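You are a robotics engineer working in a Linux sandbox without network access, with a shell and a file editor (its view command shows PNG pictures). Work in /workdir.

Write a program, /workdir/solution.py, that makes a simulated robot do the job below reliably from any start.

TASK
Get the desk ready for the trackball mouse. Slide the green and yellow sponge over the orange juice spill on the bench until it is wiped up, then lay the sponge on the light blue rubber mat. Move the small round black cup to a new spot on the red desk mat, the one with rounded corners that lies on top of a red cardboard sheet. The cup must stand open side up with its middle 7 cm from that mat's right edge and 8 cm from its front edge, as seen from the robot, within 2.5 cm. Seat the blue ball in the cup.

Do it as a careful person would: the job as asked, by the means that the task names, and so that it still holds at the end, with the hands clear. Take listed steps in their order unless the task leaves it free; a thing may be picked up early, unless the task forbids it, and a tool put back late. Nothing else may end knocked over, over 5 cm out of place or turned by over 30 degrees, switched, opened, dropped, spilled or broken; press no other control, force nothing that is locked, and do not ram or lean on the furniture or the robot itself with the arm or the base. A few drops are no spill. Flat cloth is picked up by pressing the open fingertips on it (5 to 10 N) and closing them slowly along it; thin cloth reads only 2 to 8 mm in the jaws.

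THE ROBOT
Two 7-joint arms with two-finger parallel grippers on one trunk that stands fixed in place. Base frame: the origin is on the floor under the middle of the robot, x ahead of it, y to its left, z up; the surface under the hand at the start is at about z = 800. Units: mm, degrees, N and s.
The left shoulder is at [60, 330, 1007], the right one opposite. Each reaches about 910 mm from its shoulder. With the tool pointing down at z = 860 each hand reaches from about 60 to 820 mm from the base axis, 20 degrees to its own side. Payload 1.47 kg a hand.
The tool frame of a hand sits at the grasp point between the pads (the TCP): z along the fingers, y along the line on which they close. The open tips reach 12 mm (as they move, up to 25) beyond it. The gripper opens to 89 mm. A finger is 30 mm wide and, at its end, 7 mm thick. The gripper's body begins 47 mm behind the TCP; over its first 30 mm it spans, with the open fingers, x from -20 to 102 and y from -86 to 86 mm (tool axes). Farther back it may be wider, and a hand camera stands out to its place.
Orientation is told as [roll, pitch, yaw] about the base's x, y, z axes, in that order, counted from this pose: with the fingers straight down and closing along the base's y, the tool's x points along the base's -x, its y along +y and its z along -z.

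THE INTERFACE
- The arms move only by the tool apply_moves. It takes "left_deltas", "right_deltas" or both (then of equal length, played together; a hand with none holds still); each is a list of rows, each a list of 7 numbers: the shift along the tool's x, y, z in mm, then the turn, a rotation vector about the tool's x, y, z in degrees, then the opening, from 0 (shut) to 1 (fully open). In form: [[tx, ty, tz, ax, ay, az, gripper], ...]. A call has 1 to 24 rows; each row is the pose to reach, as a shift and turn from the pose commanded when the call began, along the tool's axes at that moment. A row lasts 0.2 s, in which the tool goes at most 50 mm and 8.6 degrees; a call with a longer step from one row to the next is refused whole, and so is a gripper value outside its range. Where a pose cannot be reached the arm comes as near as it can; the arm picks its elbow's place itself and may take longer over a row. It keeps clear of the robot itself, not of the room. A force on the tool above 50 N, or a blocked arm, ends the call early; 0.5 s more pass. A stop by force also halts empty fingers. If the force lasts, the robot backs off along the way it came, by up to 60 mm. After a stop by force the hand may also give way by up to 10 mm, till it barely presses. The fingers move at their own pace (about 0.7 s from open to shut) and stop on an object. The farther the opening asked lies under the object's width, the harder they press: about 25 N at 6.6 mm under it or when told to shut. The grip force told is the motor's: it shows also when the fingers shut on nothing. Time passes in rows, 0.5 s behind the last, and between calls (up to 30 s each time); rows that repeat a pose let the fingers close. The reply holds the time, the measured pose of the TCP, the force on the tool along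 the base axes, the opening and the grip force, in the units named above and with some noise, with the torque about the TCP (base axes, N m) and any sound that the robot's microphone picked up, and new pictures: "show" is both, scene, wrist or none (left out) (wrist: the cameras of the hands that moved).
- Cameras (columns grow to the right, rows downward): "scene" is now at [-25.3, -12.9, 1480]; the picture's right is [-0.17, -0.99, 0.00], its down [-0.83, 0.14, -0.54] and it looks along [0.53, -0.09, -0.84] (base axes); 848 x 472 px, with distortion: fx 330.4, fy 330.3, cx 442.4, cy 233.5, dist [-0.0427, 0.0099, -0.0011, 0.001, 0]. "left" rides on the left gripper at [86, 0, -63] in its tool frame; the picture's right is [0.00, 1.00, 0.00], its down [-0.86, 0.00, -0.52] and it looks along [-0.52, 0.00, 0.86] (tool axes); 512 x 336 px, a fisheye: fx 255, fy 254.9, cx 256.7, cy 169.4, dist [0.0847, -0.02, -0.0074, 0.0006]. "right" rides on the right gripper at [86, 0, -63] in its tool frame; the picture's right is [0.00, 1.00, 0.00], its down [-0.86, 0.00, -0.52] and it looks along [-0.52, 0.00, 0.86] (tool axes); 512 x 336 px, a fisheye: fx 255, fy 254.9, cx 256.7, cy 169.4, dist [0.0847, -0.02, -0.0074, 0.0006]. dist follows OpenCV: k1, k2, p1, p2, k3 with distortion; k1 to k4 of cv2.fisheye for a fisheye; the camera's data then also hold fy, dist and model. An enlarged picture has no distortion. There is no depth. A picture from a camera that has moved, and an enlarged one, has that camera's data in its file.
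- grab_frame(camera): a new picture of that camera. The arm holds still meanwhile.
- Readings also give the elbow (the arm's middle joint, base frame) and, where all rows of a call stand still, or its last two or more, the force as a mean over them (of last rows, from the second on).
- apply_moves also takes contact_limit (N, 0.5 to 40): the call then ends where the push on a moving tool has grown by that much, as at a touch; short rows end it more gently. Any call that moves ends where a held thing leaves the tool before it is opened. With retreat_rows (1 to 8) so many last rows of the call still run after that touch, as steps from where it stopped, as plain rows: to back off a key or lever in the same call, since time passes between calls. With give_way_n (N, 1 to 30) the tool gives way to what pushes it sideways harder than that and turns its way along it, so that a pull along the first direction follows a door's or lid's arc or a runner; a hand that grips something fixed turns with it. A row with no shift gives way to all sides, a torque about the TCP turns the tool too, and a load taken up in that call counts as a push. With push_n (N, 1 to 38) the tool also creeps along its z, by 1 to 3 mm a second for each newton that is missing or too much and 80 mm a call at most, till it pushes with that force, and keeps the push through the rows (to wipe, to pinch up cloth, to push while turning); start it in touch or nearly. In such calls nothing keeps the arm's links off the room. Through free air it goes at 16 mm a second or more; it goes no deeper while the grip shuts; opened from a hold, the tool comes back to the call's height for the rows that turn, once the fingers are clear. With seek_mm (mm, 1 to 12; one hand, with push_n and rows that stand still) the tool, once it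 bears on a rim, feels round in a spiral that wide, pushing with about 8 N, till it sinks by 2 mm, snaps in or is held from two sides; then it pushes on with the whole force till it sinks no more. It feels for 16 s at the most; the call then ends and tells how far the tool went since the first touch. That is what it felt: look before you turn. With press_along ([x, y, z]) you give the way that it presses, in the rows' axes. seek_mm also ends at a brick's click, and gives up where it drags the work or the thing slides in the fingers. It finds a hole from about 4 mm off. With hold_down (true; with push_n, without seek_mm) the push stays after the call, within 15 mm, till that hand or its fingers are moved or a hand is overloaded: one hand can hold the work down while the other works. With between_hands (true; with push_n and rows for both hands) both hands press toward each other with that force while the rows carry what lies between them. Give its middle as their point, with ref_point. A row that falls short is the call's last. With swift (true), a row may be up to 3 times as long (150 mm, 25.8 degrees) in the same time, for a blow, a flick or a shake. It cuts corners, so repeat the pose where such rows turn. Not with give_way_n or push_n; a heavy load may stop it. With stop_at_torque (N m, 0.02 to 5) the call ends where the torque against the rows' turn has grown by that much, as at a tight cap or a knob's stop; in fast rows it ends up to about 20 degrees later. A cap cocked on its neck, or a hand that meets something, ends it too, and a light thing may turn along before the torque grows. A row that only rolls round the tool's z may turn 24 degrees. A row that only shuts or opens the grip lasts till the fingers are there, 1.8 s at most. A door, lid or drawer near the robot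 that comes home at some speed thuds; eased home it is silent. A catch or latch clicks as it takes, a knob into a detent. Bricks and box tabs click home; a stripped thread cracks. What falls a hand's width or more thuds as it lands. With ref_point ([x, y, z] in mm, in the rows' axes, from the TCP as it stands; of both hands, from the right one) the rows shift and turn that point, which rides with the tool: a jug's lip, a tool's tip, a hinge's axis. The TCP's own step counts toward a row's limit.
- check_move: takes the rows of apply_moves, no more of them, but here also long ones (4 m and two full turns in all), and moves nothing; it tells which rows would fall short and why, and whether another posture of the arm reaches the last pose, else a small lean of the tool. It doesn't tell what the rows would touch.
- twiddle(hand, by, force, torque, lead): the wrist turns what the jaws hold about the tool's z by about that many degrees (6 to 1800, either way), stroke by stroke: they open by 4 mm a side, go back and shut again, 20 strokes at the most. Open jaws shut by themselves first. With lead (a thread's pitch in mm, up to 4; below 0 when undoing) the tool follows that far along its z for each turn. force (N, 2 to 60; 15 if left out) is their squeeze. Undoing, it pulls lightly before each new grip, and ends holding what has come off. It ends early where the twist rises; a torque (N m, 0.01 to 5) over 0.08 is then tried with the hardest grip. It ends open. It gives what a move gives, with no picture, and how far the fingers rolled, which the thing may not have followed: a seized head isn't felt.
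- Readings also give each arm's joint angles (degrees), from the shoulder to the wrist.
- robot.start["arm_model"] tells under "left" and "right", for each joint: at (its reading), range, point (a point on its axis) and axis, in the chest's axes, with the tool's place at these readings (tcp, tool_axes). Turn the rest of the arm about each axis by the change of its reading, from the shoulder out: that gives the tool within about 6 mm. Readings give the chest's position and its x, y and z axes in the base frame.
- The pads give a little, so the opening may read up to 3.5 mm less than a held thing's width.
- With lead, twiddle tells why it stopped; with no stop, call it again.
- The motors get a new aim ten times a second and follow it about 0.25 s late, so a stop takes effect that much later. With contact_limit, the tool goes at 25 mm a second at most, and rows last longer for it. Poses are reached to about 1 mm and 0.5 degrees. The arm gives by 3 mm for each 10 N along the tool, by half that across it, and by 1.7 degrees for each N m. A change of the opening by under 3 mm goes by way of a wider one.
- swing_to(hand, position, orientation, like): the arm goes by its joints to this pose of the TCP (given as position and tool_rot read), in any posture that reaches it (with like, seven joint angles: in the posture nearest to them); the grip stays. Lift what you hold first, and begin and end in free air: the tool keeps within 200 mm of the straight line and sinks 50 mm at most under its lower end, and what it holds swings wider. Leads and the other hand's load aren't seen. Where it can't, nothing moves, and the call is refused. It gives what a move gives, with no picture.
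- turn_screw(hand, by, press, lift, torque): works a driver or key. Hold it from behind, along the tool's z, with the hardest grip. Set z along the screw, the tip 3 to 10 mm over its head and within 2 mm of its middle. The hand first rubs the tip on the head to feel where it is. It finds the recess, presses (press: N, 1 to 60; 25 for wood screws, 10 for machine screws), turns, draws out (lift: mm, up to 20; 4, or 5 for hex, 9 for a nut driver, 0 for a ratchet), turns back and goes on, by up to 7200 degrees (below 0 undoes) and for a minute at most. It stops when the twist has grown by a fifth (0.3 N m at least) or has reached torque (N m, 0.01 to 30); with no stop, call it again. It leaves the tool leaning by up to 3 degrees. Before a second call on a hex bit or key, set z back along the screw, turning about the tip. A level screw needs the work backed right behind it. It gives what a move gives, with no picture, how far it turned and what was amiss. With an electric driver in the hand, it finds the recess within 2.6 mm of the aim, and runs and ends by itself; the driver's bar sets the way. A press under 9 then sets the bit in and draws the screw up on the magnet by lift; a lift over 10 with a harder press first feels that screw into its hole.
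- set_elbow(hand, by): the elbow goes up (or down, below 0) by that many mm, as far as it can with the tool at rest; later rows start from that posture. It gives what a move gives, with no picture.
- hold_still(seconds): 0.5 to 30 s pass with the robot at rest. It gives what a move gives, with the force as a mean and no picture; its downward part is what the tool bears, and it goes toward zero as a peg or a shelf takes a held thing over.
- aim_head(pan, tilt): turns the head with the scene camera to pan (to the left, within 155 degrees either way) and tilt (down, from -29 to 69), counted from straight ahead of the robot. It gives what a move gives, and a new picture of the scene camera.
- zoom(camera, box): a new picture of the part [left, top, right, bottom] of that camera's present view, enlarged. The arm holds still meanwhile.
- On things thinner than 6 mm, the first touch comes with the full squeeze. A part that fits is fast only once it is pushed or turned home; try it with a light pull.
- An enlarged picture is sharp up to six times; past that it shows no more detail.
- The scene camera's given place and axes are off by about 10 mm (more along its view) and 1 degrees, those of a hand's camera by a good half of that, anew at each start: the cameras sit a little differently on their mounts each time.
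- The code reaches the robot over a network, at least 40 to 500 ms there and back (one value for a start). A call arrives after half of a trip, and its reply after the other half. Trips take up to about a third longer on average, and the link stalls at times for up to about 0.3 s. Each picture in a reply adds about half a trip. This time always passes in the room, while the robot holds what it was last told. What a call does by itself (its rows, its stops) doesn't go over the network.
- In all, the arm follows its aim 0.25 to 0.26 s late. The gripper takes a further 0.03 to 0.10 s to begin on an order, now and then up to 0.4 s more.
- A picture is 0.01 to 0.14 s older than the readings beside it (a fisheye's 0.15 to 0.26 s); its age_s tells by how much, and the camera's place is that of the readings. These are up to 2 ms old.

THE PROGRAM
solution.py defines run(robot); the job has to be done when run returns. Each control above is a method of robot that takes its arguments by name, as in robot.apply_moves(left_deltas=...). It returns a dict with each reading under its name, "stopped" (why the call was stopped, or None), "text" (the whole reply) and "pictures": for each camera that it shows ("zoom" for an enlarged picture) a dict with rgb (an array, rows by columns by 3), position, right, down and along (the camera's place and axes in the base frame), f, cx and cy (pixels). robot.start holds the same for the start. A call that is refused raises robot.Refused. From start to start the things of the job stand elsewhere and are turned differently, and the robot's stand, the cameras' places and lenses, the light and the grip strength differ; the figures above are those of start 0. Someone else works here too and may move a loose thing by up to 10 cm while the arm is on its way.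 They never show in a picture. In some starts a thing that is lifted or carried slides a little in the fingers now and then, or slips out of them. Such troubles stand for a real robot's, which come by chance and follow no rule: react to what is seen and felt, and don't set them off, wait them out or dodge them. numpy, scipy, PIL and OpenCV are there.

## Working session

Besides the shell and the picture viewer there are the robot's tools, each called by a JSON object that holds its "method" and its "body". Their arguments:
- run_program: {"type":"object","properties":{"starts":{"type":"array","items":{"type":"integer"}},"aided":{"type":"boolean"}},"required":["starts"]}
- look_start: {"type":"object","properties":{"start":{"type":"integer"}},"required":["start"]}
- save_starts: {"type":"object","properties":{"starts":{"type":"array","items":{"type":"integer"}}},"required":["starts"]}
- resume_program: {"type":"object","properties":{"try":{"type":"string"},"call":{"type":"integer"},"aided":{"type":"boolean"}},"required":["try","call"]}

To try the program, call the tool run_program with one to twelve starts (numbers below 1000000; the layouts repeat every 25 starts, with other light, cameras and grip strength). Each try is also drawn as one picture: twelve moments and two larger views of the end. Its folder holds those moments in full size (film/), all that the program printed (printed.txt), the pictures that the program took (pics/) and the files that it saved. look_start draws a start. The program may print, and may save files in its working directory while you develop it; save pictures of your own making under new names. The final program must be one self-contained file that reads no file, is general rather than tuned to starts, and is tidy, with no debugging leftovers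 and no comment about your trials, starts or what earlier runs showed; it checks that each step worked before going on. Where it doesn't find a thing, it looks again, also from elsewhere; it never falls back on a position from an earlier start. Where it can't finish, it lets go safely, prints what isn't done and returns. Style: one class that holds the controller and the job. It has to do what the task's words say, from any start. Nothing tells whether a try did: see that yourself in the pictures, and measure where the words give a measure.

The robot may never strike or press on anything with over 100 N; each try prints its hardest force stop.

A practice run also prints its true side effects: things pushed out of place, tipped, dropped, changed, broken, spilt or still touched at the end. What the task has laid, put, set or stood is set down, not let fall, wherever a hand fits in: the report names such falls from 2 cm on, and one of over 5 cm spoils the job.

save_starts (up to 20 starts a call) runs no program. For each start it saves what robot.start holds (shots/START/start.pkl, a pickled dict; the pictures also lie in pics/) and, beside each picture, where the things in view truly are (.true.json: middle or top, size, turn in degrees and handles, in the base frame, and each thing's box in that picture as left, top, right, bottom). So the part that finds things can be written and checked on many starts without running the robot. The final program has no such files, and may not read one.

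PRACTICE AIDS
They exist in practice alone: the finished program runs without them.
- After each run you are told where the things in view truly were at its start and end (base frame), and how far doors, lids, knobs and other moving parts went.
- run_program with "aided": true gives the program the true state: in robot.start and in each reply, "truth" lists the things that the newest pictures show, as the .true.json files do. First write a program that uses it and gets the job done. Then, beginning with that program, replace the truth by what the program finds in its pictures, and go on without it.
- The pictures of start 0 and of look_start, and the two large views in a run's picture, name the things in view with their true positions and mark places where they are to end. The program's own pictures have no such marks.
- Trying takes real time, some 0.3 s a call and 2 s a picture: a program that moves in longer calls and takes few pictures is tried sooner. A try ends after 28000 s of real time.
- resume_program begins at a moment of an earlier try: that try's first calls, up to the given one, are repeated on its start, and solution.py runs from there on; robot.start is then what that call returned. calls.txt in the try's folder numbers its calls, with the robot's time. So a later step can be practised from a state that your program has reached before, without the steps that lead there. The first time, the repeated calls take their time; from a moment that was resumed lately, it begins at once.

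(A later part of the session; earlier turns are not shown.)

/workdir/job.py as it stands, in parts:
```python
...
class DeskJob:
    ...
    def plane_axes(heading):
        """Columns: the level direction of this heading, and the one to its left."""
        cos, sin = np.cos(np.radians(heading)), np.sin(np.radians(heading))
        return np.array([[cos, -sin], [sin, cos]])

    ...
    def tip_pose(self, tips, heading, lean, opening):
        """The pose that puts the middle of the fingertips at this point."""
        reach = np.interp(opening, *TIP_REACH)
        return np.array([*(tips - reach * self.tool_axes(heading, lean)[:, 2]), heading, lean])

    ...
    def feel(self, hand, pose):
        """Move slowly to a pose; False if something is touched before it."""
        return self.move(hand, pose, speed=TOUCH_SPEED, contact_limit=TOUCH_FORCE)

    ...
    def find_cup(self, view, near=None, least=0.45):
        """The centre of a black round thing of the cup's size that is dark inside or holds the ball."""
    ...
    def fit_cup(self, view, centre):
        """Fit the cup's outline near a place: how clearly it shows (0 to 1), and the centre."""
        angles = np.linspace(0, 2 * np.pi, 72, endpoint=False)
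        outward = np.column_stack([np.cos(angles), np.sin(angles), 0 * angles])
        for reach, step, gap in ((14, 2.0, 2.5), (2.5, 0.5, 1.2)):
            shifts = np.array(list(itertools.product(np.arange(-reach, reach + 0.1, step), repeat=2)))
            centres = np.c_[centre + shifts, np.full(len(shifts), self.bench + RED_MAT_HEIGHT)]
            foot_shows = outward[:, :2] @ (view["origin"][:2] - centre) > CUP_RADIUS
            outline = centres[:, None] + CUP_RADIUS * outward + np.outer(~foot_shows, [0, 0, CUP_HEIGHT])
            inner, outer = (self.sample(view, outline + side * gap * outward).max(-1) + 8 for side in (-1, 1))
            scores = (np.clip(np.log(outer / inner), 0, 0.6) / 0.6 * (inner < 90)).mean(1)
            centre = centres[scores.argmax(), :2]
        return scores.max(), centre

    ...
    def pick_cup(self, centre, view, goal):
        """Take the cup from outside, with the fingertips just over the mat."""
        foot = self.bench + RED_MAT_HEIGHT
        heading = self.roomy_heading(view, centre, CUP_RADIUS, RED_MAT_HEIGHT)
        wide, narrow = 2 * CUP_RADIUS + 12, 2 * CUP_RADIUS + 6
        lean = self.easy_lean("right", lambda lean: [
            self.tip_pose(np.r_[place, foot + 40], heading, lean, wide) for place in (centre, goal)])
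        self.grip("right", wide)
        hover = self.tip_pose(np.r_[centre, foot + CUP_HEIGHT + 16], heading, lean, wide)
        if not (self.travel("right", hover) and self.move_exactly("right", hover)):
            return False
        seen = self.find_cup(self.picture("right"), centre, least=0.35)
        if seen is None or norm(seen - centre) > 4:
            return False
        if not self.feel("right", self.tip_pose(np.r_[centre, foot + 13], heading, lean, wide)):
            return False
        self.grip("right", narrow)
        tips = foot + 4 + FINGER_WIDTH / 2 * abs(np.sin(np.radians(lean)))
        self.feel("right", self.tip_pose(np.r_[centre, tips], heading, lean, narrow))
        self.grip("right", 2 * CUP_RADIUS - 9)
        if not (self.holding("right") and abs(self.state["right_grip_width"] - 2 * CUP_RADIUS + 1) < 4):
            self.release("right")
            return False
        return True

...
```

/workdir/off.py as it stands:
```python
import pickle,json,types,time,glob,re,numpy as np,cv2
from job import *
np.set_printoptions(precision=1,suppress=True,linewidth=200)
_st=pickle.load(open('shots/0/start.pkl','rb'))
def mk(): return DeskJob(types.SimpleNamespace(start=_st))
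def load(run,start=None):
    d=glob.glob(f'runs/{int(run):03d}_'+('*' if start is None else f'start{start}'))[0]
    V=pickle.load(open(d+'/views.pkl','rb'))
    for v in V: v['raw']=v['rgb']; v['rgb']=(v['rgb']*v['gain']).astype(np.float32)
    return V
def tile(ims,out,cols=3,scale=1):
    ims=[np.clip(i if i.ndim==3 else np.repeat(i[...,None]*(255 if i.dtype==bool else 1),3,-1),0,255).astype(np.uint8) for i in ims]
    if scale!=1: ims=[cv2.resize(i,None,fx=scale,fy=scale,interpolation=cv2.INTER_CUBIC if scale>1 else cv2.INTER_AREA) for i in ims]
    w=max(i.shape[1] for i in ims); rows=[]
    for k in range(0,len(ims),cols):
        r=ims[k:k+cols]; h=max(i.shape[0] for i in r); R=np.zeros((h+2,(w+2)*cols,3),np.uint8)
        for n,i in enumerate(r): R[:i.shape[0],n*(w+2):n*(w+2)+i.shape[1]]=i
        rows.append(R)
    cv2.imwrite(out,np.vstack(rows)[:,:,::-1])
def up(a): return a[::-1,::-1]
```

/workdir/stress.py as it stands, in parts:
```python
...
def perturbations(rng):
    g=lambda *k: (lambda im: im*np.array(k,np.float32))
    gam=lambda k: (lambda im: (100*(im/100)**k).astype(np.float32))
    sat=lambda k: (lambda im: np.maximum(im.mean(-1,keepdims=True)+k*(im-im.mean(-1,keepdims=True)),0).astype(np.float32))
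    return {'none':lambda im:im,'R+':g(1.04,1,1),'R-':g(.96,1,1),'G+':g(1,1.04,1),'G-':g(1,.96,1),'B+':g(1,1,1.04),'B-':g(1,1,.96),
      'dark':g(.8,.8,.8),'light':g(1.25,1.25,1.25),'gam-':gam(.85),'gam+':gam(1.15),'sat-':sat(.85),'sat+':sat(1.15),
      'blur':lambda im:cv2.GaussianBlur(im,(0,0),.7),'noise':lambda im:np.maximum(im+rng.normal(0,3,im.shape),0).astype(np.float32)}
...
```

View /workdir/t.png

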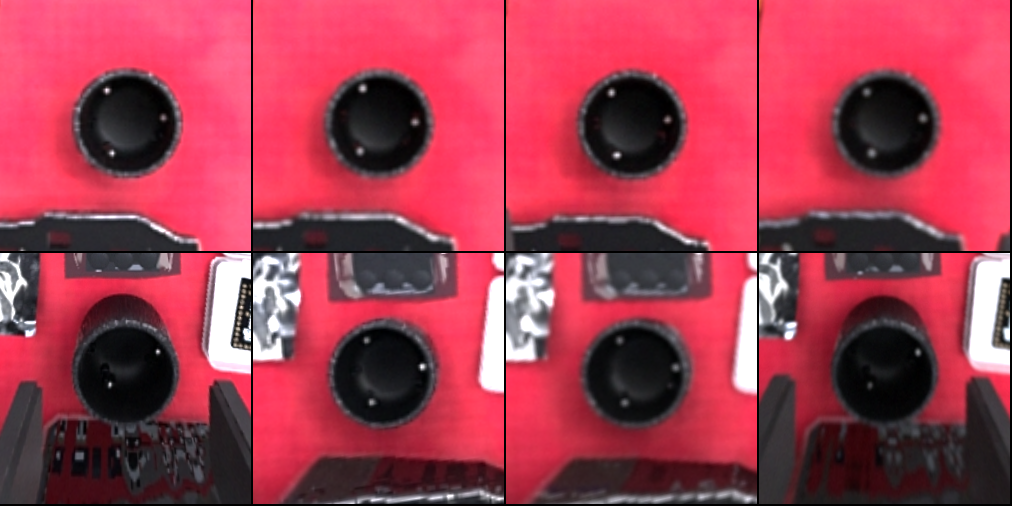

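```bash
cd /workdir && sed -i 's/(inner < 90)/(inner < 120)/' job.py && time python3 stress.py 7,8,9 'cup_above|cup_hover|cup_deliver'
python3 - <<'E'
import pickle
R=pickle.load(open('/workdir/stress.pkl','rb'))
print([r for r in R if r[3]!='ok'][:40])
E
cat > cupfalse.py <<'E'
# every hand view: does find_cup report anything where no cup is?
from off import *
from concurrent.futures import ProcessPoolExecutor
cv2.setNumThreads(1)
def nums(s): return np.array([float(x) for x in re.findall(r'-?\d+\.?\d*',s)])
def one(d):
    j=mk()
    try: L=open(d+'/log.txt').read()
    except: L=open(d+'/printed.txt').read()
    V=pickle.load(open(d+'/views.pkl','rb'))
    cups=np.array([nums(m[1])[:2] for m in re.finditer(r'\d+ v\d+ find_cup -> (\[\S+)',L)])
    out=[]
    for k,v in enumerate(V):
        if v['cam']!='right' or k<10: continue
        v={**v,'rgb':(v['rgb']*v['gain']).astype(np.float32)}
        orig=j.fit_cup; fits=[]
        def f(a,b):
            r=orig(a,b); fits.append(r); return r
        j.fit_cup=f; j.find_cup(v); j.fit_cup=orig
        for s,c in fits:
            dist=np.linalg.norm(cups-c,axis=1).min()
            out.append((d[5:],k,float(s),c.round().tolist(),dist))
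    return out
if __name__=='__main__':
    with ProcessPoolExecutor(2) as ex: R=[x for r in ex.map(one,sorted(glob.glob('runs/00[789]_*'))) for x in r]
    F=sorted([r for r in R if r[4]>12],key=lambda r:-r[2])
    for r in F[:14]: print(r)
    T=sorted([r[2] for r in R if r[4]<=4]); print(len(T),np.percentile(T,(0,1,5,25,50))*100)
E
python3 cupfalse.py
```

```text
cup_above 80 {'dark:off': 1, 'gam-:off': 1, 'sat-:off': 1, 'light:off': 2}
cup_hover 36 {'blur:off': 3, 'R+:off': 2, 'dark:off': 6, 'gam-:off': 6, 'sat-:off': 4, 'sat+:off': 2, 'none:off': 1, 'R-:off': 2, 'G+:off': 1, 'G-:off': 1, 'B+:off': 1, 'B-:off': 1, 'gam+:off': 1, 'noise:off': 1}
cup_deliver 36 {}
[('007_start10', 'cup_hover', 'blur', 'off', 26), ('007_start12', 'cup_above', 'dark', 'off', 24), ('007_start12', 'cup_above', 'gam-', 'off', 24), ('007_start12', 'cup_above', 'sat-', 'off', 24), ('007_start12', 'cup_hover', 'R+', 'off', 26), ('007_start12', 'cup_hover', 'dark', 'off', 26), ('007_start12', 'cup_hover', 'gam-', 'off', 26), ('007_start12', 'cup_hover', 'sat-', 'off', 26), ('007_start12', 'cup_hover', 'sat+', 'off', 26), ('007_start12', 'cup_hover', 'blur', 'off', 26), ('007_start4', 'cup_hover', 'gam-', 'off', 26), ('008_start13', 'cup_hover', 'dark', 'off', 27), ('008_start13', 'cup_hover', 'sat-', 'off', 27), ('008_start16', 'cup_hover', 'gam-', 'off', 26), ('008_start20', 'cup_hover', 'none', 'off', 27), ('008_start20', 'cup_hover', 'R+', 'off', 27), ('008_start20', 'cup_hover', 'R-', 'off', 27), ('008_start20', 'cup_hover', 'G+', 'off', 27), ('008_start20', 'cup_hover', 'G-', 'off', 27), ('008_start20', 'cup_hover', 'B+', 'off', 27), ('008_start20', 'cup_hover', 'B-', 'off', 27), ('008_start20', 'cup_hover', 'dark', 'off', 27), ('008_start20', 'cup_hover', 'gam+', 'off', 27), ('008_start20',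 'cup_hover', 'sat-', 'off', 27), ('008_start20', 'cup_hover', 'sat+', 'off', 27), ('008_start20', 'cup_hover', 'blur', 'off', 27), ('008_start20', 'cup_hover', 'noise', 'off', 27), ('008_start21', 'cup_hover', 'dark', 'off', 27), ('008_start21', 'cup_hover', 'gam-', 'off', 27), ('009_start11105', 'cup_above', 'light', 'off', 25), ('009_start11105', 'cup_hover', 'R-', 'off', 27), ('009_start11105', 'cup_hover', 'dark', 'off', 27), ('009_start11105', 'cup_hover', 'gam-', 'off', 27), ('009_start11105', 'cup_hover', 'sat-', 'off', 27), ('009_start5502', 'cup_above', 'light', 'off', 25), ('009_start7721', 'cup_hover', 'dark', 'off', 27), ('009_start7721', 'cup_hover', 'gam-', 'off', 27)]
('009_start10023', 45, 0.5678349137306213, [802.0, -296.0], np.float64(129.03128725732586))
('009_start4419', 46, 0.5552259683609009, [676.0, -233.0], np.float64(81.99780530847246))
('009_start10023', 29, 0.5530866980552673, [801.0, -296.0], np.float64(128.69698316878282))
('008_start19', 25, 0.5528387427330017, [596.0, -202.0], np.float64(147.30615641008055))
('009_start4419', 29, 0.5495480298995972, [677.0, -232.0], np.float64(81.3970192589046))
('007_start10', 47, 0.5444281101226807, [629.0, -179.0], np.float64(78.16447983803582))
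('008_start18', 40, 0.5413740873336792, [628.0, -228.0], np.float64(78.7726604898966))
('009_start10023', 46, 0.5401551723480225, [628.0, -229.0], np.float64(78.75591670995615))
('009_start4419', 30, 0.5397266745567322, [677.0, -232.0], np.float64(81.31268451159315))
('009_start4419', 39, 0.5386072993278503, [676.0, -233.0], np.float64(82.01955180417646))
('007_start11', 25, 0.5380793809890747, [611.0, -110.0], np.float64(134.82001956224624))
('009_start12211', 34, 0.5373899340629578, [675.0, -179.0], np.float64(82.60569164648366))
('007_start11', 32, 0.5366071462631226, [663.0, -183.0], np.float64(93.2131803435523))
('007_start2', 45, 0.5361915230751038, [545.0, -100.0], np.float64(147.24773344540907))
820 [39.2 48.4 60.5 80.5 91.2]
real	1m21.341s
user	2m33.876s
sys	0m6.203s
```

```bash
cd /workdir && for t in 100 108; do sed -i -E "s/\(inner < [0-9]+\)/(inner < $t)/" job.py; echo == $t; python3 stress.py 7,8,9 'cup_above|cup_hover|cup_deliver'; done
cat > hoverdev.py <<'E'
from off import *
j=mk()
def nums(s): return np.array([float(x) for x in re.findall(r'-?\d+\.?\d*',s)])
for d in sorted(glob.glob('runs/00[789]_*')):
    try: L=open(d+'/log.txt').read()
    except: L=open(d+'/printed.txt').read()
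    V=pickle.load(open(d+'/views.pkl','rb'))
    C=[(int(m[1]),nums(m[2])[:2]) for m in re.finditer(r'\d+ v(\d+) find_cup -> (\[\S+)',L)]
    for n,(k,c) in enumerate(C):
        v=V[k]
        if v['state']['right_position'][2]<900 and v['state']['right_grasp_force']<3:
            v={**v,'rgb':(v['rgb']*v['gain']).astype(np.float32)}
            print(d[5:],k,'above',C[n-1][1],'old',c-C[n-1][1],'new',j.find_cup(v,C[n-1][1],.35)-C[n-1][1])
E
python3 hoverdev.py
```

```text
== 100
cup_above 80 {'light:miss': 3, 'light:off': 2, 'none:off': 2, 'G+:off': 2, 'G-:off': 2, 'B+:off': 2, 'B-:off': 2, 'blur:off': 2, 'R+:off': 1, 'R-:off': 1, 'gam-:off': 1, 'sat-:off': 1, 'sat+:off': 1, 'noise:off': 1}
cup_hover 36 {'dark:off': 3, 'light:off': 2, 'gam-:off': 2, 'none:off': 1, 'R-:off': 1, 'G+:off': 1, 'G-:off': 1, 'B+:off': 1, 'B-:off': 1, 'sat-:off': 1, 'blur:off': 1, 'noise:off': 1, 'sat+:off': 1, 'light:WRONG': 1}
cup_deliver 36 {}
== 108
cup_above 80 {'dark:off': 1, 'light:off': 1, 'R+:off': 1, 'sat+:off': 1}
cup_hover 36 {'dark:off': 6, 'gam-:off': 3, 'sat-:off': 2, 'none:off': 1, 'R+:off': 1, 'R-:off': 1, 'G+:off': 1, 'G-:off': 1, 'B+:off': 1, 'B-:off': 1, 'gam+:off': 1, 'sat+:off': 1, 'blur:off': 1, 'noise:off': 1, 'light:WRONG': 1}
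cup_deliver 36 {}
007_start1 26 above [ 693.9 -184.6] old [ 0.  -0.5] new [ 0.  -0.5]
007_start10 26 above [ 693.3 -133.7] old [ 0.  -1.5] new [ 0.5 -1.5]
007_start11 26 above [ 743.1 -134.9] old [ 0. -1.] new [ 0. -1.]
007_start12 26 above [ 693.4 -134. ] old [-0.5 -1. ] new [-0.5 -1. ]
007_start2 26 above [692.2 -84.7] old [ 0.5 -0.5] new [ 0.5 -0.5]
007_start3 26 above [ 694.2 -185.1] old [0. 0.] new [0. 0.]
007_start4 26 above [ 692.5 -136.2] old [ 0.5 -0.5] new [ 0.5 -0.5]
007_start5 26 above [ 692.6 -235.9] old [ 0.5 -0.5] new [ 0.5 -0.5]
007_start6 26 above [ 742.5 -134.1] old [ 0.5 -1. ] new [ 0.5 -1. ]
007_start7 26 above [ 743.2 -185.5] old [ 0.5 -0.5] new [ 1.  -0.5]
007_start8 26 above [ 694.8 -134.7] old [ 0.  -0.5] new [ 0.  -0.5]
007_start9 26 above [ 693.7 -135.6] old [1. 0.] new [1. 0.]
008_start13 27 above [ 694.7 -134.6] old [-0.5 -0.5] new [ 0.  -0.5]
008_start14 27 above [ 692.8 -135.4] old [ 0. -1.] new [ 0. -1.]
008_start15 27 above [ 692.7 -133.3] old [ 0.5 -1.5] new [ 0.5 -1.5]
008_start16 26 above [ 743.7 -184.7] old [-0.5 -1. ] new [-0.5 -1. ]
008_start17 27 above [ 692.9 -135.4] old [-0.5 -1. ] new [-0.5 -1. ]
008_start18 27 above [ 694.5 -184.8] old [ 0. -1.] new [ 0. -1.]
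008_start19 26 above [ 744.1 -184.5] old [0.5 0.5] new [0.5 0. ]
008_start20 27 above [ 692.7 -133.5] old [-1.5 -1. ] new [-1.5 -1. ]
008_start21 27 above [ 693.2 -133. ] old [ 1.5 -2. ] new [ 1.5 -2.5]
008_start22 27 above [ 693.8 -134.3] old [ 0.  -0.5] new [ 0.  -0.5]
008_start23 26 above [ 693.2 -185.9] old [ 0. -1.] new [ 0. -1.]
008_start24 27 above [693.7 -84.1] old [ 0.5 -1. ] new [ 0.5 -1. ]
009_start10023 26 above [ 693.5 -184.8] old [ 0.5 -1.5] new [ 0.5 -1.5]
009_start1031 27 above [ 743.7 -136.5] old [-0.5  0. ] new [-0.5  0. ]
009_start11105 27 above [ 694.6 -235.8] old [-0.5  0.5] new [4. 0.]
009_start12211 27 above [ 743.9 -133.5] old [ 0.5 -0.5] new [ 0.5 -0.5]
009_start2207 27 above [ 744.3 -184.9] old [0. 0.] new [0. 0.]
009_start3313 27 above [ 694.9 -134.6] old [ 0.  -0.5] new [ 0.  -0.5]
009_start4419 26 above [ 744.2 -186.1] old [ 0.  -0.5] new [ 0.  -0.5]
009_start5502 27 above [691.8 -84.6] old [ 0.  -1.5] new [ 0.5 -1.5]
009_start6610 27 above [ 693.9 -134.1] old [ 0.5 -0.5] new [ 0.5 -0.5]
009_start7721 27 above [ 691.7 -135. ] old [0.5 1. ] new [0.  0.5]
009_start8803 27 above [ 693.  -184.2] old [ 0. -1.] new [ 0. -1.]
009_start9916 26 above [ 742.7 -185.9] old [-0.5 -0.5] new [ 0.  -0.5]
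```

```bash
cd /workdir && cat > hoverdev.py <<'E'
from off import *
from stress import perturbations,nums
from concurrent.futures import ProcessPoolExecutor
def one(d):
    j=mk(); out=[]; P=perturbations(np.random.default_rng(0))
    try: L=open(d+'/log.txt').read()
    except: L=open(d+'/printed.txt').read()
    V=pickle.load(open(d+'/views.pkl','rb'))
    C=[(int(m[1]),nums(m[2])[:2]) for m in re.finditer(r'\d+ v(\d+) find_cup -> (\[\S+)',L)]
    for n,(k,c) in enumerate(C):
        v=V[k]
        if v['state']['right_position'][2]<900 and v['state']['right_grasp_force']<3:
            h=v['state']['right_tool_rot'][2]%360-180
            for pn,p in P.items():
                s=j.find_cup({**v,'rgb':p((v['rgb']*v['gain']).astype(np.float32))},C[n-1][1],.35)
                out.append((d[5:],pn,round(h),None if s is None else ((s-C[n-1][1])@j.plane_axes(h)).round(1).tolist()))
    return out
if __name__=='__main__':
    with ProcessPoolExecutor(2) as ex: R=[x for r in ex.map(one,sorted(glob.glob('runs/00[789]_*'))) for x in r]
    print(len(R),'None',sum(r[3] is None for r in R))
    E=np.abs([r[3] for r in R if r[3]]); print('along',np.percentile(E[:,0],(50,90,99,100)),'across',np.percentile(E[:,1],(50,90,99,100)))
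    print([r for r in R if r[3] and (abs(r[3][0])>6 or abs(r[3][1])>3)])
E
for t in 112 120; do sed -i -E "s/\(inner < [0-9]+\)/(inner < $t)/" job.py; echo == $t; python3 hoverdev.py; done
```

```text
== 112
540 None 0
along [ 0.5  1.   4.5 17.5] across [0.5 1.5 2.5 2.8]
[('009_start8803', 'light', 1, [-17.5, -2.8])]
== 120
540 None 0
along [0.5 1.  4.5 5.5] across [0.5 1.5 2.5 2.5]
[]
```

```bash
cd /workdir && python3 - <<'E'
s=open('job.py').read()
old="""        if seen is None or norm(seen - centre) > 4:
            return False
        if not self.feel("right", self.tip_pose(np.r_[centre, foot + 13]"""
new="""        if seen is None or np.any(np.abs((seen - centre) @ self.plane_axes(heading)) > [8, 4]):
            return False
        if not self.feel("right", self.tip_pose(np.r_[centre, foot + 13]"""
assert s.count(old)==1
open('job.py','w').write(s.replace(old,new))
E
diff job_pre13.py job.py; awk 'length>120' job.py; python3 -m pyflakes job.py 2>/dev/null; python3 -c "import job" && cp job.py solution.py && md5sum solution.py
```

```text
51c51
<     "light blue": (197, 215, 0.16, 70),
---
>     "light blue": (197, 221, 0.16, 70),
590c590
<             scores = (np.clip(np.log(outer / inner), 0, 0.6) / 0.6 * (inner < 90)).mean(1)
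---
>             scores = (np.clip(np.log(outer / inner), 0, 0.6) / 0.6 * (inner < 120)).mean(1)
780c780
<         if seen is None or norm(seen - centre) > 4:
---
>         if seen is None or np.any(np.abs((seen - centre) @ self.plane_axes(heading)) > [8, 4]):
e50ceba23d5c70b33d0aa6ffc2d970ff  solution.py
```

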